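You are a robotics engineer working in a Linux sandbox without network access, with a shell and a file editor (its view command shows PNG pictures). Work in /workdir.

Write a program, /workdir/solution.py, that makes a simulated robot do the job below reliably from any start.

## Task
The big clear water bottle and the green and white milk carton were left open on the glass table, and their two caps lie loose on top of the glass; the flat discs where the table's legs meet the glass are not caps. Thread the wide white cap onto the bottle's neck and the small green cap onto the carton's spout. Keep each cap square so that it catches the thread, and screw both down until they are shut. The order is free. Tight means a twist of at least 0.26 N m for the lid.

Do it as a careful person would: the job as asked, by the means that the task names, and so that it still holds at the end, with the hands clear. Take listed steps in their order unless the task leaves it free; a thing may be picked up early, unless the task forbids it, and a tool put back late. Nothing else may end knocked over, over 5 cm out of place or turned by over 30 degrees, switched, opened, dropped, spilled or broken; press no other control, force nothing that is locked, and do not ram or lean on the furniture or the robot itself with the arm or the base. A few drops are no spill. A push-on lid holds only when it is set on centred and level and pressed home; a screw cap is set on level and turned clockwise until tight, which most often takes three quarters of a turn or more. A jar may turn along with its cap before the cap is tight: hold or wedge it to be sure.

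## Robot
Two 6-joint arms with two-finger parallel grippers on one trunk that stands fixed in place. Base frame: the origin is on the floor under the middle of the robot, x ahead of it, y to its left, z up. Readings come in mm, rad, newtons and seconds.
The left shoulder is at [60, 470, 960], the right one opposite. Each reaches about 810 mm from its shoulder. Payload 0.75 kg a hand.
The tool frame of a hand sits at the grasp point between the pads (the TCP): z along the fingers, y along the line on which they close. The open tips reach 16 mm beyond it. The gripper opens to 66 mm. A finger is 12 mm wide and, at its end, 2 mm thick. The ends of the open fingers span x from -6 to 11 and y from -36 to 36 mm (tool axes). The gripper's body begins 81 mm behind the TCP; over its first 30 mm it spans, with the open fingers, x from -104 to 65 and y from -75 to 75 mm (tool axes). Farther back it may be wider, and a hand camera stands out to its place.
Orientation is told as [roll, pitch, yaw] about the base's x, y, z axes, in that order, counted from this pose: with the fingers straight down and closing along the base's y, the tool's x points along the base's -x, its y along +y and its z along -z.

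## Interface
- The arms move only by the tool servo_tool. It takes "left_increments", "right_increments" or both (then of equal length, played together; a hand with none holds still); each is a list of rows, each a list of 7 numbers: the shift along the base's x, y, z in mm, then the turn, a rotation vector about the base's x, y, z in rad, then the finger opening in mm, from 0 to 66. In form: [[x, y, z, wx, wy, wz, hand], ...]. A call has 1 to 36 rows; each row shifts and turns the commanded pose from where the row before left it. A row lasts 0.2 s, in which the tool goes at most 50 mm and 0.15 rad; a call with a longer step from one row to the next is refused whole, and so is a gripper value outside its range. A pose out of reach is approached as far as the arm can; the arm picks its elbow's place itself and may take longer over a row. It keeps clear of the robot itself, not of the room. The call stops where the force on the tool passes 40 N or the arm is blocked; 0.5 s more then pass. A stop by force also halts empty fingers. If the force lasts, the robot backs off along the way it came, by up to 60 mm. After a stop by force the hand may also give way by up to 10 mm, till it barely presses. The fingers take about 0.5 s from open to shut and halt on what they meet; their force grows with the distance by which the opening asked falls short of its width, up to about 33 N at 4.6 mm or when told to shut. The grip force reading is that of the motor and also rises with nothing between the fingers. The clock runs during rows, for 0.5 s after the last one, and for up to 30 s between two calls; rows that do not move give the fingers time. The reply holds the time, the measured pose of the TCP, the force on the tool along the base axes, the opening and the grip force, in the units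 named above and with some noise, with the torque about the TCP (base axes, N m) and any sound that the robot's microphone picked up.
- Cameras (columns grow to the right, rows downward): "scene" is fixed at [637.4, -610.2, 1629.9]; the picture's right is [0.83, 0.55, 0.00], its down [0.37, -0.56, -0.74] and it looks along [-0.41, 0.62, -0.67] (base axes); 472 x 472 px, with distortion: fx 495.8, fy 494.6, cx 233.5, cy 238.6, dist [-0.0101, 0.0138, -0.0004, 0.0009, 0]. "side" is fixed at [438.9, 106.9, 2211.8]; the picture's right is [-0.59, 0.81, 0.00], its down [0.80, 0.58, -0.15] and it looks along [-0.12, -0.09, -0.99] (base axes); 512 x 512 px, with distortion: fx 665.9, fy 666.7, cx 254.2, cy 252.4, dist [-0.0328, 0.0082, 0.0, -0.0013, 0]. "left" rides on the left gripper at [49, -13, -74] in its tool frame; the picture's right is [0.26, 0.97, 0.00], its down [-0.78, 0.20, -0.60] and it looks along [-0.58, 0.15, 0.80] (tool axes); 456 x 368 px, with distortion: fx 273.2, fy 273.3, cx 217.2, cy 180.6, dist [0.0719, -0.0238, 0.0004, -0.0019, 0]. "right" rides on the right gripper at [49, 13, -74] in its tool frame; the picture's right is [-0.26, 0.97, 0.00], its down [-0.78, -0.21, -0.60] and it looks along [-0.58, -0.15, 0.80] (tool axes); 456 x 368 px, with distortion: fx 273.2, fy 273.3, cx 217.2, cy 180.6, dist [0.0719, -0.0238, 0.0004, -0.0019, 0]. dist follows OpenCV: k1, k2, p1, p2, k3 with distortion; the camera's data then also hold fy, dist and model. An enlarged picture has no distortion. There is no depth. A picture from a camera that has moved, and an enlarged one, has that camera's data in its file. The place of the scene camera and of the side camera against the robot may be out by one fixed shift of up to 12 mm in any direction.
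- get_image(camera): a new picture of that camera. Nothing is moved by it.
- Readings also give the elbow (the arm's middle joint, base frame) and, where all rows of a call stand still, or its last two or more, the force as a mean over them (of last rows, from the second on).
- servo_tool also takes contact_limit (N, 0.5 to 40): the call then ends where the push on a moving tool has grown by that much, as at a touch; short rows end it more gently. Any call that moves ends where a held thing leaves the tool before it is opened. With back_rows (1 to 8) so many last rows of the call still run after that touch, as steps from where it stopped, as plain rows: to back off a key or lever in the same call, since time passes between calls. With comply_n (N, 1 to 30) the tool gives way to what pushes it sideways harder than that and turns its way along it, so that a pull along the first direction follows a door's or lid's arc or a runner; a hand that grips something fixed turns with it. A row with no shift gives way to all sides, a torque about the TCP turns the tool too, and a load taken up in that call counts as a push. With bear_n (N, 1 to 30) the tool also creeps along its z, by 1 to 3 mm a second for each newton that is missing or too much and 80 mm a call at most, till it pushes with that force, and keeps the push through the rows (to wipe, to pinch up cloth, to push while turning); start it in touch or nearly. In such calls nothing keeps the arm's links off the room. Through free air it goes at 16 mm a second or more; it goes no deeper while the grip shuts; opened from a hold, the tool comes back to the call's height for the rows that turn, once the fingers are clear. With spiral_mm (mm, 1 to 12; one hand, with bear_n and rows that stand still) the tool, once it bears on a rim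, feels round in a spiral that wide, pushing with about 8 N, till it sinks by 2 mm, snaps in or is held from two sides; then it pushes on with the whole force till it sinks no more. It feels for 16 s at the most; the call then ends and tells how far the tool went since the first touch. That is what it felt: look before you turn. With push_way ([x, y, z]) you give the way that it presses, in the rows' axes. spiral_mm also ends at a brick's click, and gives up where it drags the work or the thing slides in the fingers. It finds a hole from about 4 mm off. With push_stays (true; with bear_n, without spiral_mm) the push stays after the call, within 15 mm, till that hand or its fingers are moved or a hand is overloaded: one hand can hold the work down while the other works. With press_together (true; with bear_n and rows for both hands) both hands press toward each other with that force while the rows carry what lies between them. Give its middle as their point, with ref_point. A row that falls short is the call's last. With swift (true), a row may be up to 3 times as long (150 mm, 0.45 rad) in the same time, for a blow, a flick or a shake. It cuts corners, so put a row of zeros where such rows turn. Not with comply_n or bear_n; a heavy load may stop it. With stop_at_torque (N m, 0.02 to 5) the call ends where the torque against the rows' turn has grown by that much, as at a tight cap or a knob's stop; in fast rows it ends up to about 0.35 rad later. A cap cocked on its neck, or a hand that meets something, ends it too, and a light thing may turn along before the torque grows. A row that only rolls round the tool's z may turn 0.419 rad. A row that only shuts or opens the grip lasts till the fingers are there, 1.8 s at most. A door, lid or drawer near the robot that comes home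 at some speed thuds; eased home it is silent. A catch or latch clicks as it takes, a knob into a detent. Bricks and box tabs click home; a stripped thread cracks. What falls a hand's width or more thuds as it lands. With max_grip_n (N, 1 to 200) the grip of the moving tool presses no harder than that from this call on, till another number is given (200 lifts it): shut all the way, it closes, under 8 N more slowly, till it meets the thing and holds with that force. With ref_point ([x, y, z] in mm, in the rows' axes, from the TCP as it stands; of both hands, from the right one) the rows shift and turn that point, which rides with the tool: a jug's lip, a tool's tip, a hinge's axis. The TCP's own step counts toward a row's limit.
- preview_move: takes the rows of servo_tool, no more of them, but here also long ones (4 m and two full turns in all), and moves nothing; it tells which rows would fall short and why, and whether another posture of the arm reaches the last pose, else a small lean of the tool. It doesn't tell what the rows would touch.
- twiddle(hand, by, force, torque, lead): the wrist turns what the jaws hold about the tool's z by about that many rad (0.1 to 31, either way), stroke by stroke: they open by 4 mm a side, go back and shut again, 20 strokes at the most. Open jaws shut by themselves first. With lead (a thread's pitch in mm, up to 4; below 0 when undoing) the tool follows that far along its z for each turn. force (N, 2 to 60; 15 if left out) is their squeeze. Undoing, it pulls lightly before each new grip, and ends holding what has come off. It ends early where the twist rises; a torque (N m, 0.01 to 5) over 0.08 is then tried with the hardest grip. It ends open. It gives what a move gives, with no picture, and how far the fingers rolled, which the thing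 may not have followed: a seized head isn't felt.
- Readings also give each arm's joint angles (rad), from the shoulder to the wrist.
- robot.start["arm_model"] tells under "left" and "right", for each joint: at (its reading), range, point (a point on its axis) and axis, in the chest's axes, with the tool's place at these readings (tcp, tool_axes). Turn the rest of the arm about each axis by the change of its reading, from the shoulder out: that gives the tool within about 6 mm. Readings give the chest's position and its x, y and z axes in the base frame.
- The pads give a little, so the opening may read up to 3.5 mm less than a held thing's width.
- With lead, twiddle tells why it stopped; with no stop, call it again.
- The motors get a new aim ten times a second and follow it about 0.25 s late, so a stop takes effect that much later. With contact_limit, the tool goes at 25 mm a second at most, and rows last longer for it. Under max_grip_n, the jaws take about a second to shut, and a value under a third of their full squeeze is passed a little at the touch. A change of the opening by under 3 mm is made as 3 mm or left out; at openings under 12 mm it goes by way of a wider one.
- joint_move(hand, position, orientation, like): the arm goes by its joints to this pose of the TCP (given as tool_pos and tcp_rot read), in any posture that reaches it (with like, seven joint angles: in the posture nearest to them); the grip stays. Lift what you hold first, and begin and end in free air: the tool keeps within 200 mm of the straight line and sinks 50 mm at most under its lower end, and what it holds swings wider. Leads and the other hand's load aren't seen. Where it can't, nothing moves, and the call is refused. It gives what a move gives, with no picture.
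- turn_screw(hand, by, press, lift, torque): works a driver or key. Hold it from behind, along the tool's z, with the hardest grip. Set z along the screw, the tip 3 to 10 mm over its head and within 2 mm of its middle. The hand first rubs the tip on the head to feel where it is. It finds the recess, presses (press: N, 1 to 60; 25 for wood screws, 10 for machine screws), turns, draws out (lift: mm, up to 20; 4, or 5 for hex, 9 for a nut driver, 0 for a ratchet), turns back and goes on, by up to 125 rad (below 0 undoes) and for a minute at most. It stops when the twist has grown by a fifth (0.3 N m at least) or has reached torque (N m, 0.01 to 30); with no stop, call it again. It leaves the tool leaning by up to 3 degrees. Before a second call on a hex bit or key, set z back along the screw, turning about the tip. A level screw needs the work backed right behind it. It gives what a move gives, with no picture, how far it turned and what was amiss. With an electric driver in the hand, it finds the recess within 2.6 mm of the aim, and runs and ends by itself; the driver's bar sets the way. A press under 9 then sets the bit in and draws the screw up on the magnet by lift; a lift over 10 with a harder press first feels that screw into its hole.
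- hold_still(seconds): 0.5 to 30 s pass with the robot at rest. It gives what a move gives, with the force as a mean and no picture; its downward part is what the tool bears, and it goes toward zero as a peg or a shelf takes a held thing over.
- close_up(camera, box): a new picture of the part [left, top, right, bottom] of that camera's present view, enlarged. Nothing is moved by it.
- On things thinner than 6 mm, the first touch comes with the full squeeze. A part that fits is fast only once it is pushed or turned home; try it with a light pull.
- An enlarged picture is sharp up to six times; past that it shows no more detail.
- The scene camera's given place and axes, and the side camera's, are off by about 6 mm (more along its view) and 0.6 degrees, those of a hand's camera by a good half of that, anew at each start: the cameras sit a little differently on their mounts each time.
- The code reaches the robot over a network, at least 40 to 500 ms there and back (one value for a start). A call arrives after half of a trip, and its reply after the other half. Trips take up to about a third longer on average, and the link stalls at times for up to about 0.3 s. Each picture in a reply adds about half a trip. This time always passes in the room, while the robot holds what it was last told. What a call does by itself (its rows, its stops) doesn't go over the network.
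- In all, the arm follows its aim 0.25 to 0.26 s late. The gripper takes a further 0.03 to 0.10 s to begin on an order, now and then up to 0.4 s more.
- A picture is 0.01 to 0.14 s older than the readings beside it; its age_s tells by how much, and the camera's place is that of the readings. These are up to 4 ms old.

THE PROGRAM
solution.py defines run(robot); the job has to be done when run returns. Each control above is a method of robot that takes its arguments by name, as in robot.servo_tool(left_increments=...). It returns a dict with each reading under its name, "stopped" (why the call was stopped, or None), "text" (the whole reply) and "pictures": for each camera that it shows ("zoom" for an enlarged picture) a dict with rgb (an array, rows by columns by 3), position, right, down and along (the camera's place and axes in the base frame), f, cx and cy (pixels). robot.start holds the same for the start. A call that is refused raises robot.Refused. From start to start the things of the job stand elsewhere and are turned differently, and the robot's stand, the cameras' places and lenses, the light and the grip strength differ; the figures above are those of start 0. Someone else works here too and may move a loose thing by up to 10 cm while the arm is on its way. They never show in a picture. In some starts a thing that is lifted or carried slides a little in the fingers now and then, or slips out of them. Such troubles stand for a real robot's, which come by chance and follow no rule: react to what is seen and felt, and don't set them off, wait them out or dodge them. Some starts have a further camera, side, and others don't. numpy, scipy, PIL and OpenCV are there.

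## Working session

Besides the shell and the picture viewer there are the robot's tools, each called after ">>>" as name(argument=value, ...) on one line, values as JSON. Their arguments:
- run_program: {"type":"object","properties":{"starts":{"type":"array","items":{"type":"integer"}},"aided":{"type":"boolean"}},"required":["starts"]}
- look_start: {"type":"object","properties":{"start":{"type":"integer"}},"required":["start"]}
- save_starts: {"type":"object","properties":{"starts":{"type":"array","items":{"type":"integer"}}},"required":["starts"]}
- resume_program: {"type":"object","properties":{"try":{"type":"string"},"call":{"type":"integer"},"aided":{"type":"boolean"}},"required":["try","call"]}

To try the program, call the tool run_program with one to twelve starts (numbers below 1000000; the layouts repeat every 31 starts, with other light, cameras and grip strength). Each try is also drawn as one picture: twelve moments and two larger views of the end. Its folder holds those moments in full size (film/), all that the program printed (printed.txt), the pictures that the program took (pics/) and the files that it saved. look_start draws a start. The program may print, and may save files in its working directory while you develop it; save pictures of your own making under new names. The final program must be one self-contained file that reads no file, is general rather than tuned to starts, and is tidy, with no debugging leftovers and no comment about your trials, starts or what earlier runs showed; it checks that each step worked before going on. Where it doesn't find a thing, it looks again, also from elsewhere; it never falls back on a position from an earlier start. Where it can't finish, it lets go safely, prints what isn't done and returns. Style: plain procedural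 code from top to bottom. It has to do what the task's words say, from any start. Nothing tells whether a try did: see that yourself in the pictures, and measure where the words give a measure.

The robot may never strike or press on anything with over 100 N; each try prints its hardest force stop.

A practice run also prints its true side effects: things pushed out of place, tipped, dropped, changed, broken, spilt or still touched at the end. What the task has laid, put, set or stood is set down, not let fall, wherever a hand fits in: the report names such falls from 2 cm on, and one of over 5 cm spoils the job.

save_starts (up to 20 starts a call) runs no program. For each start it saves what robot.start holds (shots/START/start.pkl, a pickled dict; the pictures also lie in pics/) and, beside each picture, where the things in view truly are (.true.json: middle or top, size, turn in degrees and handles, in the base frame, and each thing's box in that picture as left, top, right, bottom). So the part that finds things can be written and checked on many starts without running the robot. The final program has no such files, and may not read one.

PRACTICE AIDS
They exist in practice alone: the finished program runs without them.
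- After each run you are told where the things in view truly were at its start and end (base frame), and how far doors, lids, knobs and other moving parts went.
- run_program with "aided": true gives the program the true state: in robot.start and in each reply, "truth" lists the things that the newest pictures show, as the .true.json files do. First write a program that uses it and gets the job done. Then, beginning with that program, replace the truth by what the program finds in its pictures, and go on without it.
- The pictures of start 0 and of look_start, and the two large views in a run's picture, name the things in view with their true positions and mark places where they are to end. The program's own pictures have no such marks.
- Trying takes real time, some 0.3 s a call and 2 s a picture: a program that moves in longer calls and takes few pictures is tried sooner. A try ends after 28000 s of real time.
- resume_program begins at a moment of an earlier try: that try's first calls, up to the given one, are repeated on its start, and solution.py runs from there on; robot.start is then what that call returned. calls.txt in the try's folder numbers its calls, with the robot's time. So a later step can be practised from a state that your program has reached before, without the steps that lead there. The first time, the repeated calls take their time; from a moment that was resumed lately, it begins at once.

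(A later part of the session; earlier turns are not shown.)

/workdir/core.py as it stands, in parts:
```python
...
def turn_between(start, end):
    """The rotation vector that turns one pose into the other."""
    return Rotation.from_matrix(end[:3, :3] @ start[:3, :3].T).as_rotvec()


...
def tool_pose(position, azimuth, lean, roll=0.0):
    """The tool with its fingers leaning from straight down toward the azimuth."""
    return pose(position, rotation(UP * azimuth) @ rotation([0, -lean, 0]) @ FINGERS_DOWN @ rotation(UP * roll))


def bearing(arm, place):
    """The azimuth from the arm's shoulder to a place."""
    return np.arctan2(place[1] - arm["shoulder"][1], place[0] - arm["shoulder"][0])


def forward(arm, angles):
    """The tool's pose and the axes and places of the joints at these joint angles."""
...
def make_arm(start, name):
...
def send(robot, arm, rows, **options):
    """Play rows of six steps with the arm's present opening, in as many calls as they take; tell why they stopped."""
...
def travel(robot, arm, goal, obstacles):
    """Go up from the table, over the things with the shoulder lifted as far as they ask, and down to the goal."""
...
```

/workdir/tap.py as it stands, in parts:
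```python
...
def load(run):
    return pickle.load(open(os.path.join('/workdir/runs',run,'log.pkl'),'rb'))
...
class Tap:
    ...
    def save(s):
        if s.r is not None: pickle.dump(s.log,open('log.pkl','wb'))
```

```bash
cd /workdir; cat tap.py hooks.py calls.py ps.py build.sh solution.py; ls runs
```

```text
"""Development only: records the calls of a try, replays them on a resume or offline, prints true states."""
import pickle, os, cv2, numpy as np, copy
np.set_printoptions(precision=2,suppress=True,linewidth=200)
def load(run):
    return pickle.load(open(os.path.join('/workdir/runs',run,'log.pkl'),'rb'))
def full(reply):
    r=dict(reply); r['pictures']={k:(p if 'rgb' in p else dict(p,rgb=cv2.imdecode(p['png'],1))) for k,p in reply.get('pictures',{}).items()}
    return r
class End(BaseException): pass
class Refused(Exception): pass
class Tap:
    def __init__(s,robot=None,replay=None,calls=None):
        s.r=robot; s.old=load(replay) if replay else None
        s.n=0; s.upto=(calls if calls is not None else len(s.old)-1) if replay else 0
        s.start=s.old[0][2] if replay else robot.start
        s.log=[('start',{},s.start)]; s.last=s.start; s.state=s.start
        s.Refused=robot.Refused if robot else Refused; s.truth={}; s.note(s.start)
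    def note(s,r):
        for t in r.get('truth',[]):
            n={'big water bottle':'bottle','milk carton':'carton'}.get(t['name']) or (('wc' if max(t['size'])>38 else 'gc') if t['name']=='lid' else None)
            if n: s.truth[n]=t
    def tr(s,*names):
        return ' '.join(f"{n}{[round(x) for x in t['centre']]} y{t['yaw']:.0f} t{t['tilt']:.0f}" for n in names for t in [s.truth.get(n)] if t)
    def __getattr__(s,name):
        def call(**kw):
            s.n+=1
            if s.n<=s.upto:
                m,k,r=s.old[s.n]
                if m!=name: raise End(f'replay differs at {s.n}: {m} was called, now {name}')
                s.log.append((m,k,r)); r=full(r)
            elif s.r is None: raise End('end of log')
            else:
                r=getattr(s.r,name)(**kw); lean=dict(r)
                lean['pictures']={k:{**{a:b for a,b in p.items() if a!='rgb'},'png':cv2.imencode('.png',p['rgb'])[1]} for k,p in r.get('pictures',{}).items()}
                s.log.append((name,kw,lean))
            s.last=r; s.note(r)
            if 'left_tool_pos' in r: s.state=r
            return r
        return call
    def save(s):
        if s.r is not None: pickle.dump(s.log,open('log.pkl','wb'))
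"""Development only: prints what the steps of core do."""
import core, numpy as np, cv2, time
from core import *
def hook(R,verbose=True,shots=None):
    def wrap(name,after):
        f=getattr(core,name); f=getattr(f,'plain',f)
        def g(*a,**k):
            n=R.n; t=time.process_time(); r=f(*a,**k); after(r,R.n-n,time.process_time()-t,*a,**k); return r
        g.plain=f; setattr(core,name,g)
    def say(*a): print(f'[{R.n}|{R.state["time_s"]:.0f}]',*a)
    def settle(r,n,t,robot,arm,goal,*a,**k):
        T=true_tool(arm); say('settle',r,n,T[:3,3]-goal[:3,3],turn_between(goal,T)/DEG)
    if verbose: wrap('settle',settle)
    last={}
    def fit(r,n,t,view,shape,*a,**k):
        last['fit']=r
        if shots is not None:
            im=view['rgb'].copy(); im[view['free']<0.5]//=2; P,N,res,w,sc=r['debug']
            for p,nn,rr,ww in zip(project(view,P),N,res,w):
                cv2.circle(im,tuple((p*16).astype(int)),14,(255,0,0),-1,cv2.LINE_AA,4)
                if ww>0.2: cv2.circle(im,tuple(((p+nn*rr*sc)*16).astype(int)),14,(0,255,255),-1,cv2.LINE_AA,4)
            cv2.putText(im,f"{R.n} m{r['match']:.2f} s{r['seen']:.2f}",(3,16),0,0.55,(255,255,0),1); shots.append((R.n,im))
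    wrap('fit_shape',fit)
    def measure(r,n,t,robot,arm,shape,guess,span,*a,**k):
        f=last.pop('fit',None)
        say('measure',round(shape['height']),'ok' if r else 'NO',*([f['centre'],f['centre']-guess,'m%.2f s%.2f'%(f['match'],f['seen'])] if f else []))
    wrap('measure',measure)
    wrap('study_neck',lambda r,n,t,robot,arm,*a:say('neck',r['place'],'err',arm['error'][:9]/DEG,arm['error'][9:]))
    wrap('plan_pick',lambda r,n,t,arm,*a:say('plan',arm['name'],round(r[0],1),round(r[1]/DEG),round(r[2]/DEG),'%.1fs'%t))
    return say,wrap
from tap import *
import sys
from core import *
log=load(sys.argv[1]); a,b=int(sys.argv[2]),int(sys.argv[3]); arms={h:make_arm(log[0][2],h) for h in('left','right')}
for n,(m,k,r) in enumerate(log):
    if m!='servo_tool': 
        if a<=n<=b: print(n,m)
        continue
    h='left' if 'left_increments' in k else 'right'; rows=np.array(k[h+'_increments']); q0=arms[h]['angles']; take_readings(arms[h],r)
    if a<=n<=b: print(n,h[0],len(rows),rows[:,:3].sum(0),np.array(r[h+'_tool_pos']),'dq',((arms[h]['angles']-q0)*1000).round(1),'F',np.array(r[h+'_force']),'M',np.array(r[h+'_moment']),r[h+'_width'],(r['stopped'] or '')[:60],{x:y for x,y in k.items() if 'incr' not in x} or '')
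from sheet import *
import glob
ims=[]
for run in sys.argv[2:]:
    fs=sorted(glob.glob('runs/'+run+'/pics/*.png')); fs=[f for f in fs if not f.split('/')[-1].startswith('000')]
    for f in eval('fs['+sys.argv[1]+']'):
        im=cv2.imread(f)[...,::-1].copy(); cv2.putText(im,f.split('/')[-1][:-4],(3,14),0,0.5,(255,255,0),1); ims.append(im)
sheet(ims,4,'v/a.png'); print(len(ims))
#!/bin/bash
cd /workdir; cat src/[0-9]_*.py > core.py
import sys; sys.path.insert(0,'/workdir')
from tap import *
import core as C
from core import *
from hooks import hook
def prog(R):
    say,_=hook(R,False); rng=np.random.default_rng(1); W=[]; S=[]
    arms={h:make_arm(R.start,h) for h in('left','right')}
    for arm in arms.values(): v=arm['lens']; arm['views'].append({'angles':v['angles'],'edges':straight_edges(v)})
    def walk(arm,T,tag):
        q=readings_at(arm,T); F=forward(arm,q)[0]; eul=Rotation.from_matrix(F[:3,:3]@FINGERS_DOWN.T).as_euler('xyz')
        r=R.joint_move(hand=arm['name'],position=[float(x) for x in F[:3,3]],orientation=[float(x) for x in eul]); take_readings(arm,r); c=q.copy(); W.append((tag,c.copy(),arm['angles'].copy(),R.state[arm['name']+'_force']))
        d=np.ones(6)
        for k in range(36):
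            d=np.where(rng.random(6)<0.3,-d,d); d=np.where(np.abs(c-q)>PLAY*1.5+0.012,-np.sign(c-q),d)
            n=c+d*rng.random(6)*(PLAY*1.2+0.002)*(rng.random(6)<0.8); A,B=forward(arm,c)[0],forward(arm,n)[0]
            send(R,arm,[np.r_[B[:3,3]-A[:3,3],turn_between(A,B)],np.zeros(6)]); c=n; W.append((tag,c.copy(),arm['angles'].copy(),R.state[arm['name']+'_force']))
        arm['way']=np.zeros(6)
    def shots(arm,name,shape,place,obst,specs):
        for dist,lean,swing,roll in specs:
            for l in range(lean,70,5):
                T=tool_pose(place,bearing(arm,place)+swing*DEG,l*DEG,roll*DEG); T=shifted(T,-T[:3,:3]@[0,0,dist])
                if room_at(arm,T,obst)>22 and (T[2,3]>1010 or all(room_at(arm,at_height(T,z),obst)>20 for z in np.linspace(T[2,3],1010,5))): break
            else: continue
            travel(R,arm,T,obst); look(R,arm); look_closely(R,arm,place-5*UP,1.25*width_of(shape)+14); S.append((arm['name'],name,R.n))
    try:
        park(R,arms['right'],[]); arm=arms['left']
        views=survey(R,arm,[])
        P={k:search_table(views,s,s['height'])[0][0] for k,s in dict(gc=GREEN_CAP,wc=WHITE_CAP,b=COLLAR,c=SPOUT).items()}; say(P)
        obst=body_of(BOTTLE,P['b'])+body_of(CARTON,P['c'])
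        shots(arm,'spout',SPOUT,P['c'],obst,[(45,0,0,130),(200,0,0,130),(120,40,40,60),(45,0,0,-130),(60,45,-40,-30),(45,0,0,0),(200,0,0,0)])
        G=tool_pose(P['c']+UP*50,bearing(arm,P['c']),8*DEG); travel(R,arm,G,obst); walk(arm,G,'spout')
        shots(arm,'gc',GREEN_CAP,P['gc'],obst,[(260,0,0,0),(260,0,0,120),(140,0,0,120),(45,0,0,120),(45,0,0,-120),(45,25,50,0),(140,25,50,0),(45,0,0,120)])
        _,az,lean=C.plan_pick(arm,CARTON,P['gc'],P['c'],obst,obst[:4]); 
        G=tool_pose(P['gc']+UP*50,az,0); travel(R,arm,G,obst); walk(arm,G,'table')
        park(R,arm,obst); arm=arms['right']; survey(R,arm,obst)
        shots(arm,'ring',COLLAR,P['b'],obst,[(80,0,0,130),(200,0,0,130),(120,40,30,60),(80,0,0,-130),(90,45,-30,-30),(80,0,0,0),(200,0,0,0)])
        G=tool_pose(P['b']+UP*75,bearing(arm,P['b'])+20*DEG,38*DEG); travel(R,arm,G,obst); walk(arm,G,'bottle')
        shots(arm,'wc',WHITE_CAP,P['wc'],obst,[(260,0,0,0),(260,0,0,120),(140,0,0,0),(55,0,0,0),(55,0,0,-120),(55,30,30,0),(140,30,30,0)])
        park(R,arm,obst)
    finally: pickle.dump((W,S),open('ws.pkl','wb'))
def run(robot):
    R=Tap(robot)
    try: prog(R)
    finally: R.save()
003_start0
004_start3
005_start3
006_start3
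007_start3
008_start1
008_start15
008_start3
010_start0
011_start1
011_start12
011_start18
011_start2
011_start26
011_start27
011_start29
011_start30
011_start5
011_start6
011_start8
012_start3
013_start3
014_start13
014_start15
014_start3
```

```bash
cd /workdir; cat > wk.py <<'E'
import pickle,numpy as np,sys
from tap import *
from core import *
np.set_printoptions(precision=1,suppress=True,linewidth=200)
W,S=pickle.load(open('runs/014_start3/ws.pkl','rb'))
for tag in ['spout']:
    w=[x for x in W if x[0]==tag]
    c=np.array([x[1] for x in w]); m=np.array([x[2] for x in w])
    for i in range(1,len(w)):
        print((c[i]-c[i-1])*1000,'|',(m[i]-m[i-1])*1000,'|',(m[i]-c[i])*1000)
log=load('014_start3')
for n,(m,k,r) in enumerate(log):
    if m=='joint_move': print(n,r['text']); print(log[n+1][2]['text']); break
E
python wk.py
```

```text
[ 5.1 11.6 -6.4  0.2  6.   3. ] | [ 6.1  2.8  1.8 -0.5 -1.8  4. ] | [-2.7 -0.6 14.9  5.  -5.2 -1.3]
[ -6.  -20.6  -6.3  -2.2   1.3   0. ] | [ 0.2  1.2 -4.4 -7.3  5.2  2.6] | [ 3.5 21.2 16.8 -0.  -1.3  1.3]
[ 3.7  0.  -9.7  4.1  4.1  0. ] | [ -0.3  -1.6 -11.6   7.    6.1  -0.1] | [-0.5 19.6 15.   2.8  0.8  1.2]
[-1.7  0.2  0.   0.   6.7  1.6] | [ 0.3  0.1 -0.1 -0.   0.   0.3] | [ 1.4 19.4 14.8  2.8 -5.9 -0.1]
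[ 0.  25.1  0.  -2.   6.1  1.2] | [-1.1  5.1 -0.4  0.2  5.3 -0.8] | [ 0.4 -0.6 14.5  5.  -6.8 -2.1]
[  0.  -18.    0.    5.8  -5.2   2.4] | [ 0.6  1.9 -6.  -1.7  4.8  5.8] | [ 1.  19.3  8.4 -2.4  3.3  1.3]
[-4.3  0.   4.4 -3.4  5.3  2.6] | [-4.1 -0.1  5.1  1.  -4.  -0.2] | [ 1.3 19.3  9.2  1.9 -6.  -1.5]
[  6.  -22.   -9.2  -6.1  -4.8   5.1] | [ 2.6 -1.7 -7.8 -4.2  2.5  0.7] | [-2.2 39.6 10.5  3.8  1.3 -5.9]
[  6.  -11.4   3.4   0.   -1.    0. ] | [ 8.4 -6.3  0.4 -6.1 -0.4  7.3] | [ 0.2 44.7  7.5 -2.2  1.9  1.3]
[  1.2 -28.1   8.8  -2.9   0.   -2.1] | [ -0.1 -29.4   5.1   1.4  -2.7  -0.3] | [-1.1 43.4  3.9  2.  -0.8  3.2]
[ 6.2  7.4 -9.8 -4.8  6.4 -3.5] | [ 2.6  0.5 -2.   0.6  3.7 -3.2] | [-4.7 36.4 11.7  7.4 -3.6  3.5]
[-5.3  0.   7.  -2.3 -6.3 -1.4] | [ 0.5 -2.4  3.  -9.1 -2.4  0.4] | [ 1.1 34.   7.7  0.6  0.3  5.3]
[ 1.  14.5  1.7 -5.7  2.2  0. ] | [-0.9  1.8 -3.1 -3.9  1.4 -0.9] | [-0.7 21.3  2.9  2.5 -0.6  4.5]
[ 0.7 10.2  1.1 -4.8 -2.1  1.5] | [ 1.  -1.5  8.3 -3.1 -4.7  0.9] | [-0.5  9.6 10.1  4.2 -3.2  3.9]
[ 0.  11.8 -5.4  0.   2.5 -0.1] | [ 0.   3.6 -1.6  0.1  1.   0.1] | [-0.4  1.5 13.9  4.2 -4.8  4.1]
[-5.7 17.7 -1.4  0.  -3.7  0. ] | [-1.4 17.6 -4.7 -4.3  3.2 -2.3] | [ 3.9  1.4 10.6 -0.1  2.1  1.8]
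[-4.  26.9  4.1  6.   0.5  0.9] | [-5.4 28.   2.1  3.8 -2.2 -2.4] | [ 2.5  2.6  8.7 -2.3 -0.6 -1.5]
[-3.8  7.1  4.6 -7.6  0.   3.3] | [-5.8  8.8  0.6  0.  -0.4  1.2] | [ 0.5  4.2  4.7  5.3 -1.  -3.6]
[ -1.7 -16.4   0.    0.   -2.3  -4.6] | [-0.4 -1.4  2.  -4.  -1.5 -0.4] | [ 1.8 19.2  6.6  1.3 -0.3  0.6]
[ 1.3 22.1  3.2  7.3 -4.1 -1.7] | [-0.9  0.6  6.8  6.1 -8.5 -1.2] | [-0.4 -2.2 10.2  0.1 -4.7  1.1]
[  1.  -12.6   5.1   5.1  -3.    0. ] | [-0.5  1.8 -4.5  2.2  9.7 -0.2] | [-1.9 12.2  0.6 -2.8  8.1  0.9]
[  1.2 -13.6   4.5   0.   -2.   -0.6] | [ 0.1  0.4 -0.6 -0.   0.3  0.1] | [-3.  26.1 -4.5 -2.8 10.3  1.6]
[ 4.  -7.9  0.  -1.7 -2.6 -3. ] | [  5.5  -2.4   5.4  -0.2 -12.    0.1] | [-1.5 31.6  0.8 -1.3  0.9  4.8]
[-4.2 12.5 -4.8 -5.7 -2.5  2.9] | [-3.2  1.1 -4.1 -1.7  2.2 -3.1] | [-0.5 20.2  1.5  2.7  5.6 -1.2]
[-0.6 11.2 -1.6  0.   0.  -0.7] | [ 0.4 -0.1  0.3 -4.1 -2.1  0.4] | [ 0.6  8.9  3.4 -1.4  3.5 -0.1]
[ 3.4  0.   0.   1.3  0.  -2.2] | [ 2.   0.2 -0.  -0.  -0.2  0. ] | [-0.9  9.1  3.4 -2.7  3.3  2.1]
[ 0.  25.7 10.5 -0.8 -3.  -2.6] | [-0.4 22.7  4.7  5.1 -1.2 -9.5] | [-1.3  6.  -2.4  3.2  5.1 -4.8]
[ -1.3 -16.    9.    7.4  -7.   -0.8] | [-0.   1.   2.6  2.  -0.5 -0.1] | [-0.  22.9 -8.9 -2.2 11.5 -4.1]
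[ 0.  -9.3 -8.3  2.6 -5.5  0. ] | [  0.3  -1.    6.8   3.  -11.8  -0.2] | [ 0.2 31.2  6.2 -1.8  5.3 -4.2]
[-2.6  0.   0.   0.  -5.8  0. ] | [-3.2  1.8 -5.1  3.9  1.3  0.7] | [-0.4 32.9  1.1  2.1 12.4 -3.6]
[-4.9  0.  -2.6  0.8  7.3  4.2] | [-2.6 -1.7 -1.6 -0.4 -0.9  4.4] | [ 1.8 31.3  2.1  1.   4.3 -3.4]
[ 3.2  0.   6.1 -4.3  0.   1.2] | [-0.2  0.5  0.9 -0.1 -2.4  0.7] | [-1.5 31.8 -3.1  5.2  1.9 -3.8]
[ 0.  26.   0.  -7.8 -5.9  4.7] | [  0.6   3.    0.4 -11.7  -5.5   7.8] | [-1.   8.9 -2.7  1.3  2.3 -0.7]
[ 1.5 -1.   8.9  7.6 -1.8  0. ] | [ 0.6  1.1  4.1  7.  -2.3  0.3] | [-1.8 10.9 -7.5  0.7  1.7 -0.4]
[  0.6 -14.9   9.9   3.5   0.    0. ] | [ 1.3  0.8 10.3  2.2  2.9  1.3] | [-1.2 26.6 -7.2 -0.6  4.5  0.9]
[ -1.3 -14.1  -1.1   4.1   6.3  -5.6] | [ 0.3 -1.7  6.7  0.3  0.1 -2.7] | [ 0.5 39.   0.6 -4.4 -1.7  3.8]
31 time_s: 60.6
left_tool_pos: [471.9, 146.3, 1027.1]
left_tcp_rot: [0.051, -0.129, -0.691]
left_force: [-19.8, 16.0, -11.0]
left_moment: [-0.2, -0.4, 0.04]
left_width: 66.1
left_grasp_force: 0.0
left_joint angles: [0.686, 0.517, 0.0, 0.944, -0.051, 1.553, -0.005]
left_elbow: [215.1, 343.9, 1191.9]
right_tool_pos: [296.6, -473.1, 1166.8]
right_tcp_rot: [0.016, -0.009, -0.003]
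right_force: [2.4, -0.5, 0.5]
right_moment: [0.01, 0.0, -0.04]
right_width: 66.1
right_grasp_force: 0.1
right_joint angles: [-0.026, -0.347, 0.0, 1.564, 0.017, 1.918, -0.019]
right_elbow: [14.1, -469.1, 1262.0]
chest position: [-0.1, 0.0, 959.9]
chest axes: [[1.0, 0.0, 0.0], [0.0, 1.0, 0.0], [0.0, 0.0, 1.0]]
time_s: 61.7
left_tool_pos: [474.0, 148.6, 1025.1]
left_tcp_rot: [0.051, -0.126, -0.689]
left_force: [-10.6, 8.0, -2.8]
left_moment: [0.06, -0.04, 0.02]
left_width: 66.1
left_grasp_force: 0.0
left_joint angles: [0.679, 0.52, 0.0, 0.942, -0.049, 1.553, -0.01]
left_elbow: [216.0, 343.9, 1191.0]
right_tool_pos: [296.5, -473.1, 1166.8]
right_tcp_rot: [0.016, -0.009, -0.003]
right_force: [2.8, 0.0, 1.3]
right_moment: [0.0, 0.05, -0.01]
right_width: 66.1
right_grasp_force: 0.0
right_joint angles: [-0.026, -0.349, 0.0, 1.564, 0.017, 1.918, -0.019]
right_elbow: [14.1, -469.1, 1262.0]
left joints allow a turn about the tool's z of: [2.967, -2.967]
chest position: [-0.1, 0.0, 959.9]
chest axes: [[1.0, 0.0, 0.0], [0.0, 1.0, 0.0], [0.0, 0.0, 1.0]]
```

```bash
cd /workdir; cat > wk2.py <<'E'
import pickle,numpy as np,sys
from tap import *
from core import *
np.set_printoptions(precision=2,suppress=True,linewidth=200)
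for tag in ['spout','table','bottle']:
    X=[];Y=[]
    for run in ['014_start3','014_start15','014_start13']:
        W,S=pickle.load(open(f'runs/{run}/ws.pkl','rb'))
        w=[x for x in W if x[0]==tag]
        if not w: continue
        c=np.array([x[1] for x in w])*1000; m=np.array([x[2] for x in w])*1000
        e=m-c; e0=e-e.mean(0)
        for i in range(2,len(w)):
            X.append(np.r_[c[i]-c[i-1],e0[i-1]]); Y.append(e0[i])
    X=np.array(X);Y=np.array(Y)
    B=np.linalg.lstsq(X,Y,rcond=None)[0]
    print(tag,len(X)); print(B.T); print('std',Y.std(0),'res',(Y-X@B).std(0)); print(np.corrcoef((Y-X@B).T))
E
python wk2.py
```

```text
spout 105
[[-0.54 -0.01 -0.05  0.05 -0.03 -0.11  0.43  0.02  0.03  0.05  0.01 -0.04]
 [-0.13 -0.61 -0.15  0.02 -0.13 -0.1  -0.2   0.64  0.05 -0.3   0.14 -0.16]
 [-0.03  0.03 -0.61 -0.13  0.01 -0.25  0.04 -0.03  0.59  0.08  0.09  0.11]
 [ 0.05  0.    0.   -0.47  0.03 -0.06  0.13 -0.    0.02  0.15 -0.04  0.08]
 [ 0.02 -0.05  0.05  0.12 -0.44  0.29 -0.09 -0.01 -0.03 -0.1   0.3  -0.1 ]
 [ 0.06 -0.   -0.04  0.02 -0.06 -0.47 -0.12  0.01 -0.01 -0.03 -0.06  0.43]]
std [ 2.13 13.39  5.19  2.91  3.79  2.74] res [1.12 4.23 2.45 2.07 2.66 1.99]
[[ 1.   -0.02  0.13 -0.38 -0.16  0.42]
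 [-0.02  1.   -0.28 -0.02  0.25 -0.11]
 [ 0.13 -0.28  1.   -0.   -0.71  0.11]
 [-0.38 -0.02 -0.    1.   -0.01 -0.29]
 [-0.16  0.25 -0.71 -0.01  1.   -0.06]
 [ 0.42 -0.11  0.11 -0.29 -0.06  1.  ]]
table 105
[[-0.47 -0.01 -0.   -0.   -0.01  0.05  0.5  -0.02 -0.01 -0.01 -0.04 -0.06]
 [ 0.12 -0.65  0.14 -0.17 -0.31 -0.05 -0.66  0.74  0.17 -0.12  0.02  0.01]
 [ 0.08  0.01 -0.64 -0.1   0.02 -0.09 -0.06 -0.01  0.6   0.06  0.13 -0.  ]
 [-0.12  0.02 -0.04 -0.4  -0.02 -0.    0.15  0.01  0.03  0.36  0.06  0.09]
 [-0.16 -0.01  0.04  0.03 -0.47  0.03  0.02 -0.01 -0.08 -0.07  0.25 -0.12]
 [ 0.24  0.    0.02  0.    0.01 -0.33 -0.   -0.01 -0.03 -0.03 -0.04  0.28]]
std [ 2.32 16.83  5.54  2.85  3.7   3.17] res [1.13 3.94 2.34 2.2  2.35 2.6 ]
[[ 1.   -0.15 -0.05 -0.64  0.02  0.55]
 [-0.15  1.   -0.18  0.09  0.08 -0.15]
 [-0.05 -0.18  1.    0.18 -0.55 -0.12]
 [-0.64  0.09  0.18  1.   -0.05 -0.64]
 [ 0.02  0.08 -0.55 -0.05  1.    0.04]
 [ 0.55 -0.15 -0.12 -0.64  0.04  1.  ]]
bottle 105
[[-0.47 -0.02  0.02  0.01  0.04  0.02  0.65  0.02  0.01  0.04 -0.   -0.  ]
 [-0.16 -0.72 -0.12  0.05  0.07 -0.12 -0.11  0.67  0.04  0.06  0.03  0.23]
 [ 0.13  0.05 -0.54 -0.04 -0.02  0.03  0.26 -0.02  0.68 -0.14  0.02  0.08]
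 [ 0.01  0.04 -0.01 -0.33 -0.05 -0.11 -0.19  0.   -0.03  0.21  0.04 -0.04]
 [-0.17 -0.07 -0.04  0.11 -0.43 -0.07 -0.26  0.01 -0.18  0.05  0.19 -0.05]
 [-0.02 -0.03  0.03 -0.06  0.04 -0.35  0.24  0.02 -0.08 -0.05  0.    0.18]]
std [ 2.6  15.45  5.54  3.12  4.1   3.16] res [1.1  3.23 3.42 2.51 3.03 2.48]
[[ 1.    0.06  0.16 -0.38 -0.23  0.39]
 [ 0.06  1.    0.04  0.04  0.    0.07]
 [ 0.16  0.04  1.    0.01 -0.72 -0.17]
 [-0.38  0.04  0.01  1.   -0.05 -0.67]
 [-0.23  0.   -0.72 -0.05  1.    0.18]
 [ 0.39  0.07 -0.17 -0.67  0.18  1.  ]]
```

```bash
cd /workdir; cat > solution.py <<'E'
import sys; sys.path.insert(0,'/workdir')
from tap import *
from core import *
def prog(R):
    arm=make_arm(R.start,'left')
    np.set_printoptions(precision=1,suppress=True,linewidth=200)
    G=tool_pose([420,180,1070],bearing(arm,[420,180]),0); travel(R,arm,G,[])
    def step(tag,rows,**k):
        q=arm['angles']; T=forward(arm,q)[0]; send(R,arm,rows,**k); U=forward(arm,arm['angles'])[0]
        print(tag,np.sum(rows,0)*[1,1,1,1e3,1e3,1e3],'|',U[:3,3]-T[:3,3],turn_between(T,U)*1000,'|',(arm['angles']-q)*1000)
    Z=np.zeros(6)
    for i in range(3): step('zero',[Z,Z])
    for ax in (0,1,2):
        d=np.eye(6)[ax]*(1 if ax<2 else -1)
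        step('pre',[d*4]*4+[Z,Z])
        for i in range(12): step('small',[d*0.4,Z])
    d=np.eye(6)[5]
    for i in range(8): step('rot',[d*0.002,Z])
    for i in range(6): step('dither',[np.eye(6)[1]*0.01,np.eye(6)[1]*-0.01,Z])
def run(robot):
    R=Tap(robot)
    try: prog(R)
    finally: R.save()
E
```

```text
(no output)
```

>>> run_program(starts=[3])

```text
start 3: the program ran to its end; ended at 65 s after 57 calls; force stops 0; side effects: none; picture: runs/015_start3/film.png
truly, at the start (base frame, mm): big water bottle middle [430.0, 0.0, 894.0], turned -90.0 degrees; milk carton middle [467.0, 146.0, 866.0], turned -35.0 degrees; lid middle [310.0, -130.0, 764.0], turned -90.0 degrees; lid middle [290.0, 100.0, 755.0], turned -90.0 degrees
truly, at the end (base frame, mm): big water bottle middle [430.0, 0.0, 894.0], turned -90.0 degrees; milk carton middle [467.0, 146.0, 866.0], turned -35.0 degrees; lid middle [290.0, 100.0, 755.0], turned -90.0 degrees; lid middle [310.0, -130.0, 764.0], turned -90.0 degrees
0.   0. ] | [-0.1  0.1  0. ] [-0. -0. -0.] | [ 0.1 -0.6  1.   0.  -0.4  0.1]
small [ 0.   0.  -0.4  0.   0.   0. ] | [0.  0.1 0.1] [ 0.  0. -0.] | [ 0.2 -0.2 -0.   0.   0.2  0.2]
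small [ 0.   0.  -0.4  0.   0.   0. ] | [0.  0.  0.2] [-0. -0.  0.] | [ 0.   0.1 -0.8 -0.   0.7 -0. ]
small [ 0.   0.  -0.4  0.   0.   0. ] | [0.  0.  0.2] [-1.3 -1.6  0. ] | [ 0.1 -1.6  1.9 -0.1 -2.3  0.1]
small [ 0.   0.  -0.4  0.   0.   0. ] | [ 0.4 -0.2  0. ] [-1.3 -1.6 -0. ] | [ 0.2  0.2 -0.4 -0.1 -1.8  0.2]
small [ 0.   0.  -0.4  0.   0.   0. ] | [0.  0.1 0.1] [ 0.  0. -0.] | [ 0.2 -0.2 -0.   0.   0.2  0.2]
small [ 0.   0.  -0.4  0.   0.   0. ] | [ 0.3 -0.2  0. ] [-1.9 -2.3  0. ] | [ 0.1 -1.   1.5 -0.2 -3.5  0.1]
small [ 0.   0.  -0.4  0.   0.   0. ] | [-0.1  0.   0. ] [0. 0. 0.] | [-0.1 -0.4  0.6 -0.  -0.2 -0.1]
small [ 0.   0.  -0.4  0.   0.   0. ] | [-0.   0.1 -0. ] [0. 0. 0.] | [ 0.2 -0.2  0.4  0.  -0.1  0.2]
small [ 0.   0.  -0.4  0.   0.   0. ] | [-0.1  0.2 -1.1] [-0. -0. -0.] | [ 0.2 -1.3  5.7  0.  -4.4  0.3]
small [ 0.   0.  -0.4  0.   0.   0. ] | [-0.1  0.1  0. ] [-0. -0. -0.] | [ 0.1 -0.6  1.   0.  -0.4  0.1]
small [ 0.   0.  -0.4  0.   0.   0. ] | [0.  0.1 0. ] [0. 0. 0.] | [ 0.2 -0.2  0.4  0.  -0.1  0.2]
rot [0. 0. 0. 0. 0. 2.] | [-0.1  0.   0.1] [ 0.  0. -0.] | [-0.1 -0.3  0.2 -0.   0.1 -0.1]
rot [0. 0. 0. 0. 0. 2.] | [ 0.3 -0.2 -0.1] [-1.3 -1.6 -0. ] | [ 0.1 -0.2  0.6 -0.1 -2.4  0.1]
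rot [0. 0. 0. 0. 0. 2.] | [0.  0.1 0. ] [-0. -0. -0.] | [ 0.2 -0.2  0.4  0.  -0.1  0.2]
rot [0. 0. 0. 0. 0. 2.] | [ 0.5 -0.6 -1.2] [-4.1 -1.9  5.1] | [ 0.6 -0.6  4.8 -2.5 -8.2 -4.6]
rot [0. 0. 0. 0. 0. 2.] | [-0.1  0.2 -0.1] [0. 0. 0.] | [ 0.2 -0.9  1.7  0.  -0.9  0.2]
rot [0. 0. 0. 0. 0. 2.] | [0.  0.1 0. ] [-0. -0. -0.] | [ 0.2 -0.2  0.4  0.  -0.1  0.2]
rot [0. 0. 0. 0. 0. 2.] | [0.4 1.  0.1] [ 3.8 -1.7  6.9] | [ 0.6 -0.4  0.3  3.8  0.7 -5.9]
rot [0. 0. 0. 0. 0. 2.] | [-0.1 -0.   0.1] [0. 0. 0.] | [-0.1 -0.3  0.2 -0.   0.1 -0.1]
dither [0. 0. 0. 0. 0. 0.] | [-0.1  0.   0.1] [-0. -0.  0.] | [-0.1 -0.3  0.2 -0.   0.1 -0.1]
dither [0. 0. 0. 0. 0. 0.] | [ 0.  -0.1  0.2] [0. 0. 0.] | [-0.2  0.3 -1.2 -0.   0.9 -0.2]
dither [0. 0. 0. 0. 0. 0.] | [-0.1  0.   0.1] [-0. -0. -0.] | [-0.1 -0.3  0.2 -0.   0.1 -0.1]
dither [0. 0. 0. 0. 0. 0.] | [ 0.  -0.2  0.1] [-1.2 -1.6  0. ] | [-0.3 -1.2  1.5 -0.1 -2.3 -0.3]
dither [0. 0. 0. 0. 0. 0.] | [-0.1 -0.   0.1] [-0. -0.  0.] | [-0.1 -0.3  0.2 -0.   0.1 -0.1]
dither [0. 0. 0. 0. 0. 0.] | [-0.1  0.   0.1] [0. 0. 0.] | [-0.1 -0.3  0.2 -0.   0.1 -0.1]
```

```bash
cd /workdir; cat runs/015_start3/printed.txt | head -44; python calls.py 015_start3 1 12
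```

```text
zero [0. 0. 0. 0. 0. 0.] | [ 0.2 -0.1  0.2] [-0.8  0.6  0. ] | [ 0.5  1.2 -2.5 -1.   1.4  0.3]
zero [0. 0. 0. 0. 0. 0.] | [ 0.1 -0.1  0.1] [0. 0. 2.] | [-0.   0.7 -1.4 -0.   0.7 -2. ]
zero [0. 0. 0. 0. 0. 0.] | [0.2 0.  0.1] [-1.2 -1.6  0. ] | [ 0.3 -1.   1.2 -0.  -2.2  0.3]
pre [16.  0.  0.  0.  0.  0.] | [14.3 -0.  -1.1] [ 1.3  1.6 -2. ] | [ 18.4  54.1 -83.4   0.3  31.5  20.1]
small [0.4 0.  0.  0.  0.  0. ] | [ 0.1 -0.1  0.2] [-0. -0. -0.] | [-0.   0.9 -2.1 -0.   1.2 -0.1]
small [0.4 0.  0.  0.  0.  0. ] | [ 0.3  0.1 -0.1] [-0. -0.  0.] | [ 0.5  0.8 -0.9  0.   0.2  0.5]
small [0.4 0.  0.  0.  0.  0. ] | [ 0.4 -0.1  0.3] [0. 0. 0.] | [ 0.3  2.2 -4.6 -0.   2.4  0.3]
small [0.4 0.  0.  0.  0.  0. ] | [0.3 0.1 0. ] [-0.  0. -0.] | [ 0.5  0.9 -1.5  0.   0.6  0.5]
small [0.4 0.  0.  0.  0.  0. ] | [ 0.4 -0.2  0.2] [0. 0. 0.] | [ 0.2  2.4 -4.6 -0.   2.2  0.1]
small [0.4 0.  0.  0.  0.  0. ] | [ 0.2 -0.   0.1] [-0. -0. -0.] | [ 0.3  0.9 -1.8  0.   0.9  0.2]
small [0.4 0.  0.  0.  0.  0. ] | [1.3 0.7 0.1] [ 0.  0. -0.] | [ 2.8  3.2 -5.6  0.   2.4  2.8]
small [0.4 0.  0.  0.  0.  0. ] | [ 0.1 -0.1  0.1] [-0. -0. -0.] | [-0.   0.8 -1.7 -0.   0.9 -0.1]
small [0.4 0.  0.  0.  0.  0. ] | [0.4 0.4 0.1] [0. 0. 0.] | [ 1.2  0.5 -1.2  0.   0.7  1.2]
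small [0.4 0.  0.  0.  0.  0. ] | [-0.  -0.1 -0.2] [ 0.  0. -0.] | [-0.2  0.1  0.6 -0.  -0.6 -0.2]
small [0.4 0.  0.  0.  0.  0. ] | [ 0.4 -0.1 -0.1] [-0. -0.  0.] | [ 0.3  1.8 -2.6  0.   0.8  0.3]
small [0.4 0.  0.  0.  0.  0. ] | [0.1 0.2 0. ] [-0. -0. -0.] | [ 0.5 -0.2  0.3  0.  -0.1  0.5]
pre [ 0. 16.  0.  0.  0.  0.] | [  4.8  13.5 -15.3] [17.6 28.2  0.1] | [ 29.4  -2.   56.   -1.3 -20.5  29.3]
small [0.  0.4 0.  0.  0.  0. ] | [-0.1  0.2 -0. ] [0. 0. 0.] | [ 0.2 -0.9  1.5  0.  -0.6  0.2]
small [0.  0.4 0.  0.  0.  0. ] | [ 0.5  0.3 -0.3] [-1.3 -1.6 -0. ] | [ 1.2 -1.   2.6 -0.1 -3.6  1.2]
small [0.  0.4 0.  0.  0.  0. ] | [-0.7  0.6  0.3] [1.3 1.6 0. ] | [ 0.1 -2.3  2.7  0.1  1.5  0.1]
small [0.  0.4 0.  0.  0.  0. ] | [0.2 0.4 0.1] [-0. -0. -0.] | [ 0.9 -0.2  0.   0.   0.2  0.9]
small [0.  0.4 0.  0.  0.  0. ] | [-0.   0.7  0.1] [0. 0. 0.] | [ 1.2 -1.8  2.6  0.1 -0.8  1.2]
small [0.  0.4 0.  0.  0.  0. ] | [-0.1  0.1  0.2] [-0. -0.  0.] | [ 0.1 -0.5  0.2  0.   0.4  0. ]
small [0.  0.4 0.  0.  0.  0. ] | [0.  0.  0.1] [ 0.  0. -0.] | [ 0.   0.1 -0.5 -0.   0.4 -0. ]
small [0.  0.4 0.  0.  0.  0. ] | [-0.3  1.2 -0.2] [-0. -0. -0.] | [ 1.7 -4.5  8.1  0.1 -3.5  1.7]
small [0.  0.4 0.  0.  0.  0. ] | [-0.   0.5 -0.2] [-0. -0.  0.] | [ 0.9 -1.5  3.1  0.  -1.6  0.9]
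small [0.  0.4 0.  0.  0.  0. ] | [0.2 0.2 0.2] [0. 0. 0.] | [ 0.6  0.4 -1.3  0.   0.9  0.6]
small [0.  0.4 0.  0.  0.  0. ] | [-0.1  0.1 -0.3] [ 0.  0. -0.] | [ 0.1 -0.9  2.4  0.  -1.6  0.1]
small [0.  0.4 0.  0.  0.  0. ] | [-0.1  0.1  0. ] [-0. -0.  0.] | [ 0.1 -0.7  1.1  0.  -0.4  0.1]
pre [  0.   0. -16.   0.   0.   0.] | [ -1.5   1.1 -15.8] [0. 0. 0.] | [  0.1 -17.2  80.9   0.1 -63.7   0.9]
small [ 0.   0.  -0.4  0.   0.   0. ] | [-0.1  0.1  0. ] [-0. -0. -0.] | [ 0.1 -0.6  1.   0.  -0.4  0.1]
small [ 0.   0.  -0.4  0.   0.   0. ] | [0.  0.1 0.1] [ 0.  0. -0.] | [ 0.2 -0.2 -0.   0.   0.2  0.2]
small [ 0.   0.  -0.4  0.   0.   0. ] | [0.  0.  0.2] [-0. -0.  0.] | [ 0.   0.1 -0.8 -0.   0.7 -0. ]
small [ 0.   0.  -0.4  0.   0.   0. ] | [0.  0.  0.2] [-1.3 -1.6  0. ] | [ 0.1 -1.6  1.9 -0.1 -2.3  0.1]
small [ 0.   0.  -0.4  0.   0.   0. ] | [ 0.4 -0.2  0. ] [-1.3 -1.6 -0. ] | [ 0.2  0.2 -0.4 -0.1 -1.8  0.2]
small [ 0.   0.  -0.4  0.   0.   0. ] | [0.  0.1 0.1] [ 0.  0. -0.] | [ 0.2 -0.2 -0.   0.   0.2  0.2]
small [ 0.   0.  -0.4  0.   0.   0. ] | [ 0.3 -0.2  0. ] [-1.9 -2.3  0. ] | [ 0.1 -1.   1.5 -0.2 -3.5  0.1]
small [ 0.   0.  -0.4  0.   0.   0. ] | [-0.1  0.   0. ] [0. 0. 0.] | [-0.1 -0.4  0.6 -0.  -0.2 -0.1]
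small [ 0.   0.  -0.4  0.   0.   0. ] | [-0.   0.1 -0. ] [0. 0. 0.] | [ 0.2 -0.2  0.4  0.  -0.1  0.2]
small [ 0.   0.  -0.4  0.   0.   0. ] | [-0.1  0.2 -1.1] [-0. -0. -0.] | [ 0.2 -1.3  5.7  0.  -4.4  0.3]
small [ 0.   0.  -0.4  0.   0.   0. ] | [-0.1  0.1  0. ] [-0. -0. -0.] | [ 0.1 -0.6  1.   0.  -0.4  0.1]
small [ 0.   0.  -0.4  0.   0.   0. ] | [0.  0.1 0. ] [0. 0. 0.] | [ 0.2 -0.2  0.4  0.  -0.1  0.2]
rot [0. 0. 0. 0. 0. 2.] | [-0.1  0.   0.1] [ 0.  0. -0.] | [-0.1 -0.3  0.2 -0.   0.1 -0.1]
rot [0. 0. 0. 0. 0. 2.] | [ 0.3 -0.2 -0.1] [-1.3 -1.6 -0. ] | [ 0.1 -0.2  0.6 -0.1 -2.4  0.1]
1 l 11 [165.72  48.14 -81.38] [ 423.7  180.7 1064.9] dq [ 372.6  223.7  -58.7   -9.5 -160.2 1047. ] F [-19.6  14.2 -12. ] M [-0.19 -0.41  0.07] 66.1  
2 l 2 [0. 0. 0.] [ 423.9  180.6 1065.1] dq [ 0.5  1.2 -2.5 -1.   1.4  0.3] F [-18.1  13.8 -11. ] M [-0.16 -0.43  0.06] 66.1  
3 l 2 [0. 0. 0.] [ 424.   180.5 1065.2] dq [-0.   0.7 -1.4 -0.   0.7 -2. ] F [-17.1  12.8 -10.2] M [-0.17 -0.38  0.06] 66.1  
4 l 2 [0. 0. 0.] [ 424.2  180.5 1065.3] dq [ 0.3 -1.   1.2 -0.  -2.2  0.3] F [-15.8  12.6  -8.7] M [-0.17 -0.35  0.04] 66.1  
5 l 6 [16.  0.  0.] [ 438.5  180.5 1064.2] dq [ 18.4  54.1 -83.4   0.3  31.5  20.1] F [-20.8  15.  -12.4] M [-0.18 -0.4   0.08] 66.1  
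6 l 2 [0.4 0.  0. ] [ 438.6  180.4 1064.4] dq [-0.   0.9 -2.1 -0.   1.2 -0.1] F [-18.8  14.1 -12.3] M [-0.18 -0.41  0.08] 66.1  
7 l 2 [0.4 0.  0. ] [ 438.9  180.5 1064.3] dq [ 0.5  0.8 -0.9  0.   0.2  0.5] F [-20.5  15.6 -13.1] M [-0.19 -0.44  0.04] 66.1  
8 l 2 [0.4 0.  0. ] [ 439.3  180.4 1064.6] dq [ 0.3  2.2 -4.6 -0.   2.4  0.3] F [-19.   13.9 -11. ] M [-0.17 -0.37  0.03] 66.1  
9 l 2 [0.4 0.  0. ] [ 439.6  180.5 1064.6] dq [ 0.5  0.9 -1.5  0.   0.6  0.5] F [-21.1  15.5 -12.2] M [-0.21 -0.45  0.05] 66.1  
10 l 2 [0.4 0.  0. ] [ 440.   180.3 1064.8] dq [ 0.2  2.4 -4.6 -0.   2.2  0.1] F [-20.9  15.6 -13. ] M [-0.22 -0.42  0.08] 66.1  
11 l 2 [0.4 0.  0. ] [ 440.2  180.3 1064.9] dq [ 0.3  0.9 -1.8  0.   0.9  0.2] F [-20.2  13.9 -12.1] M [-0.18 -0.39  0.08] 66.1  
12 l 2 [0.4 0.  0. ] [ 441.5  181.  1065. ] dq [ 2.8  3.2 -5.6  0.   2.4  2.8] F [-22.   15.  -12.7] M [-0.18 -0.41  0.02] 66.1  
```

```bash
cd /workdir; cat > solution.py <<'E'
import sys; sys.path.insert(0,'/workdir')
from tap import *
from core import *
def prog(R):
    arm=make_arm(R.start,'left')
    np.set_printoptions(precision=1,suppress=True,linewidth=200)
    G=tool_pose([420,180,1070],bearing(arm,[420,180]),0); travel(R,arm,G,[])
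    def step(tag,rows,**k):
        q=arm['angles']; T=forward(arm,q)[0]; send(R,arm,rows,**k); U=forward(arm,arm['angles'])[0]
        print(tag,np.sum(rows,0)*[1,1,1,1e3,1e3,1e3],'|',U[:3,3]-T[:3,3],turn_between(T,U)*1000,'|',(arm['angles']-q)*1000,R.state['left_joint angles'])
    Z=np.zeros(6); K=np.eye(6)[5]*0.06
    for i in range(6): step('shake',[K,-K,Z])
    d=np.eye(6)[0]
    step('pre',[d*4]*4+[Z,Z])
    for i in range(12): step('small',[d*0.4+K,-K,Z])
    def jstep(j,a):
        q=arm['angles']; A,B=forward(arm,q)[0],forward(arm,q+np.eye(6)[j]*a)[0]; return np.r_[B[:3,3]-A[:3,3],turn_between(A,B)]
    for j in (4,3,0):
        for s in (1,-1,1):
            for i in range(6): step(f'j{j+1}',[jstep(j,0.002*s)+K,-K,Z])
def run(robot):
    R=Tap(robot)
    try: prog(R)
    finally: R.save()
E
```

```text
(no output)
```

>>> run_program(starts=[3])

```text
start 3: the program ran to its end; ended at 94 s after 74 calls; force stops 0; side effects: none; picture: runs/016_start3/film.png
truly, at the start (base frame, mm): big water bottle middle [430.0, 0.0, 894.0], turned -90.0 degrees; milk carton middle [467.0, 146.0, 866.0], turned -35.0 degrees; lid middle [310.0, -130.0, 764.0], turned -90.0 degrees; lid middle [290.0, 100.0, 755.0], turned -90.0 degrees
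truly, at the end (base frame, mm): big water bottle middle [430.0, 0.0, 894.0], turned -90.0 degrees; milk carton middle [467.0, 146.0, 866.0], turned -35.0 degrees; lid middle [290.0, 100.0, 755.0], turned -90.0 degrees; lid middle [310.0, -130.0, 764.0], turned -90.0 degrees
.2 -1.6  4. ] | [ 2.8 -3.2  5.3 -0.1 -4.1 -1.2] [0.637, 0.483, 0.0, 0.88, 0.003, 1.813, -0.035]
j1 [0.6 0.8 0.  0.  0.  2. ] | [1.  0.7 0.2] [0. 0. 2.] | [ 2.4  2.2 -4.3  0.   2.1  0.4] [0.635, 0.483, 0.0, 0.88, 0.003, 1.813, -0.035]
j1 [ 0.6  0.8  0.  -0.   0.   2. ] | [0.6 0.8 0.1] [-1.2 -1.6  5. ] | [ 2.2 -1.9  2.7 -0.2 -2.8 -2.9] [0.634, 0.483, 0.0, 0.88, 0.003, 1.813, -0.033]
j1 [ 0.6  0.8  0.   0.  -0.   2. ] | [0.5 0.7 1. ] [ 0.8 -0.6  2. ] | [ 1.4  1.  -5.1  1.   4.  -0.4] [0.632, 0.483, 0.0, 0.876, 0.002, 1.817, -0.033]
j1 [ 0.6  0.8  0.  -0.   0.   2. ] | [ 0.9 -0.  -1.2] [-0.9 -4.4  0.9] | [ 0.3 -1.7  6.8  1.9 -9.2 -0.2] [0.632, 0.483, 0.0, 0.88, 0.0, 1.81, -0.03]
j1 [-0.6 -0.8  0.   0.  -0.  -2. ] | [-1.1  0.5  1. ] [ 4.9  6.3 -3. ] | [-0.7  3.1 -8.4  0.3 13.3  2.4] [0.632, 0.483, 0.0, 0.876, 0.002, 1.819, -0.035]
j1 [-0.6 -0.8  0.  -0.   0.  -2. ] | [ 0.2 -0.5  0.4] [-0.9 -4.4  2.9] | [-1.3 -1.3  0.7  1.8 -3.5 -3.9] [0.632, 0.483, 0.0, 0.874, -0.002, 1.819, -0.03]
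j1 [-0.6 -0.8  0.  -0.   0.  -2. ] | [ 0.1 -0.4  0.2] [-1.6  1.2 -0.9] | [ 0.3  1.9 -3.8 -2.   2.   0.8] [0.634, 0.483, 0.0, 0.873, 0.0, 1.817, -0.031]
j1 [-0.6 -0.8  0.  -0.   0.  -2. ] | [-1.1 -1.6  0. ] [-2.8 -0.3 -8.9] | [-3.3 -1.6  2.7 -1.9 -2.9  5.3] [0.637, 0.483, 0.0, 0.873, 0.002, 1.817, -0.035]
j1 [-0.6 -0.8  0.  -0.  -0.  -2. ] | [ 0.3  0.2 -0. ] [ 3.1 -2.5  4.9] | [-0.9  0.5 -0.8  3.9  0.2 -4.9] [0.637, 0.485, 0.0, 0.873, 0.0, 1.817, -0.031]
j1 [-0.6 -0.8  0.  -0.  -0.  -2. ] | [-1.  -0.5  0. ] [-0.3  2.8 -0.9] | [-1.3 -0.5  0.9 -2.   1.7 -0.8] [0.639, 0.485, 0.0, 0.873, 0.002, 1.819, -0.031]
j1 [ 0.6  0.8  0.  -0.   0.   2. ] | [ 1.  -0.4  0.1] [-1.5 -5.2 -2.1] | [-0.2  0.3 -1.   2.  -4.4  2.3] [0.639, 0.485, 0.0, 0.873, 0.0, 1.815, -0.033]
j1 [0.6 0.8 0.  0.  0.  2. ] | [0.1 0.8 0. ] [-0.3  2.8 -3.9] | [ 2.2  0.1 -0.1 -1.8  2.1  5.8] [0.637, 0.485, 0.0, 0.873, 0.0, 1.815, -0.037]
j1 [ 0.6  0.8  0.   0.  -0.   2. ] | [-0.3  0.   0. ] [0.6 0.8 4. ] | [-0.3 -0.2  0.4 -0.1  0.8 -4.4] [0.637, 0.485, 0.0, 0.871, 0.0, 1.817, -0.035]
j1 [ 0.6  0.8  0.   0.  -0.   2. ] | [0.5 0.6 0.3] [ 1.6 -1.2  1.9] | [ 0.8  0.5 -1.9  2.   1.3 -0.7] [0.635, 0.485, 0.0, 0.871, -0.002, 1.817, -0.033]
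j1 [ 0.6  0.8  0.   0.  -0.   2. ] | [ 1.3  1.9 -0.3] [-0. -0.  7.] | [ 4.8 -0.7  2.2 -0.1 -1.5 -2.2] [0.632, 0.485, 0.0, 0.871, -0.002, 1.819, -0.031]
j1 [0.6 0.8 0.  0.  0.  2. ] | [ 0.1  0.5 -0.4] [-0.3  2.8 -1.9] | [ 1.7  0.6  0.5 -1.9  1.   3.3] [0.628, 0.485, 0.0, 0.873, 0.002, 1.819, -0.035]
```

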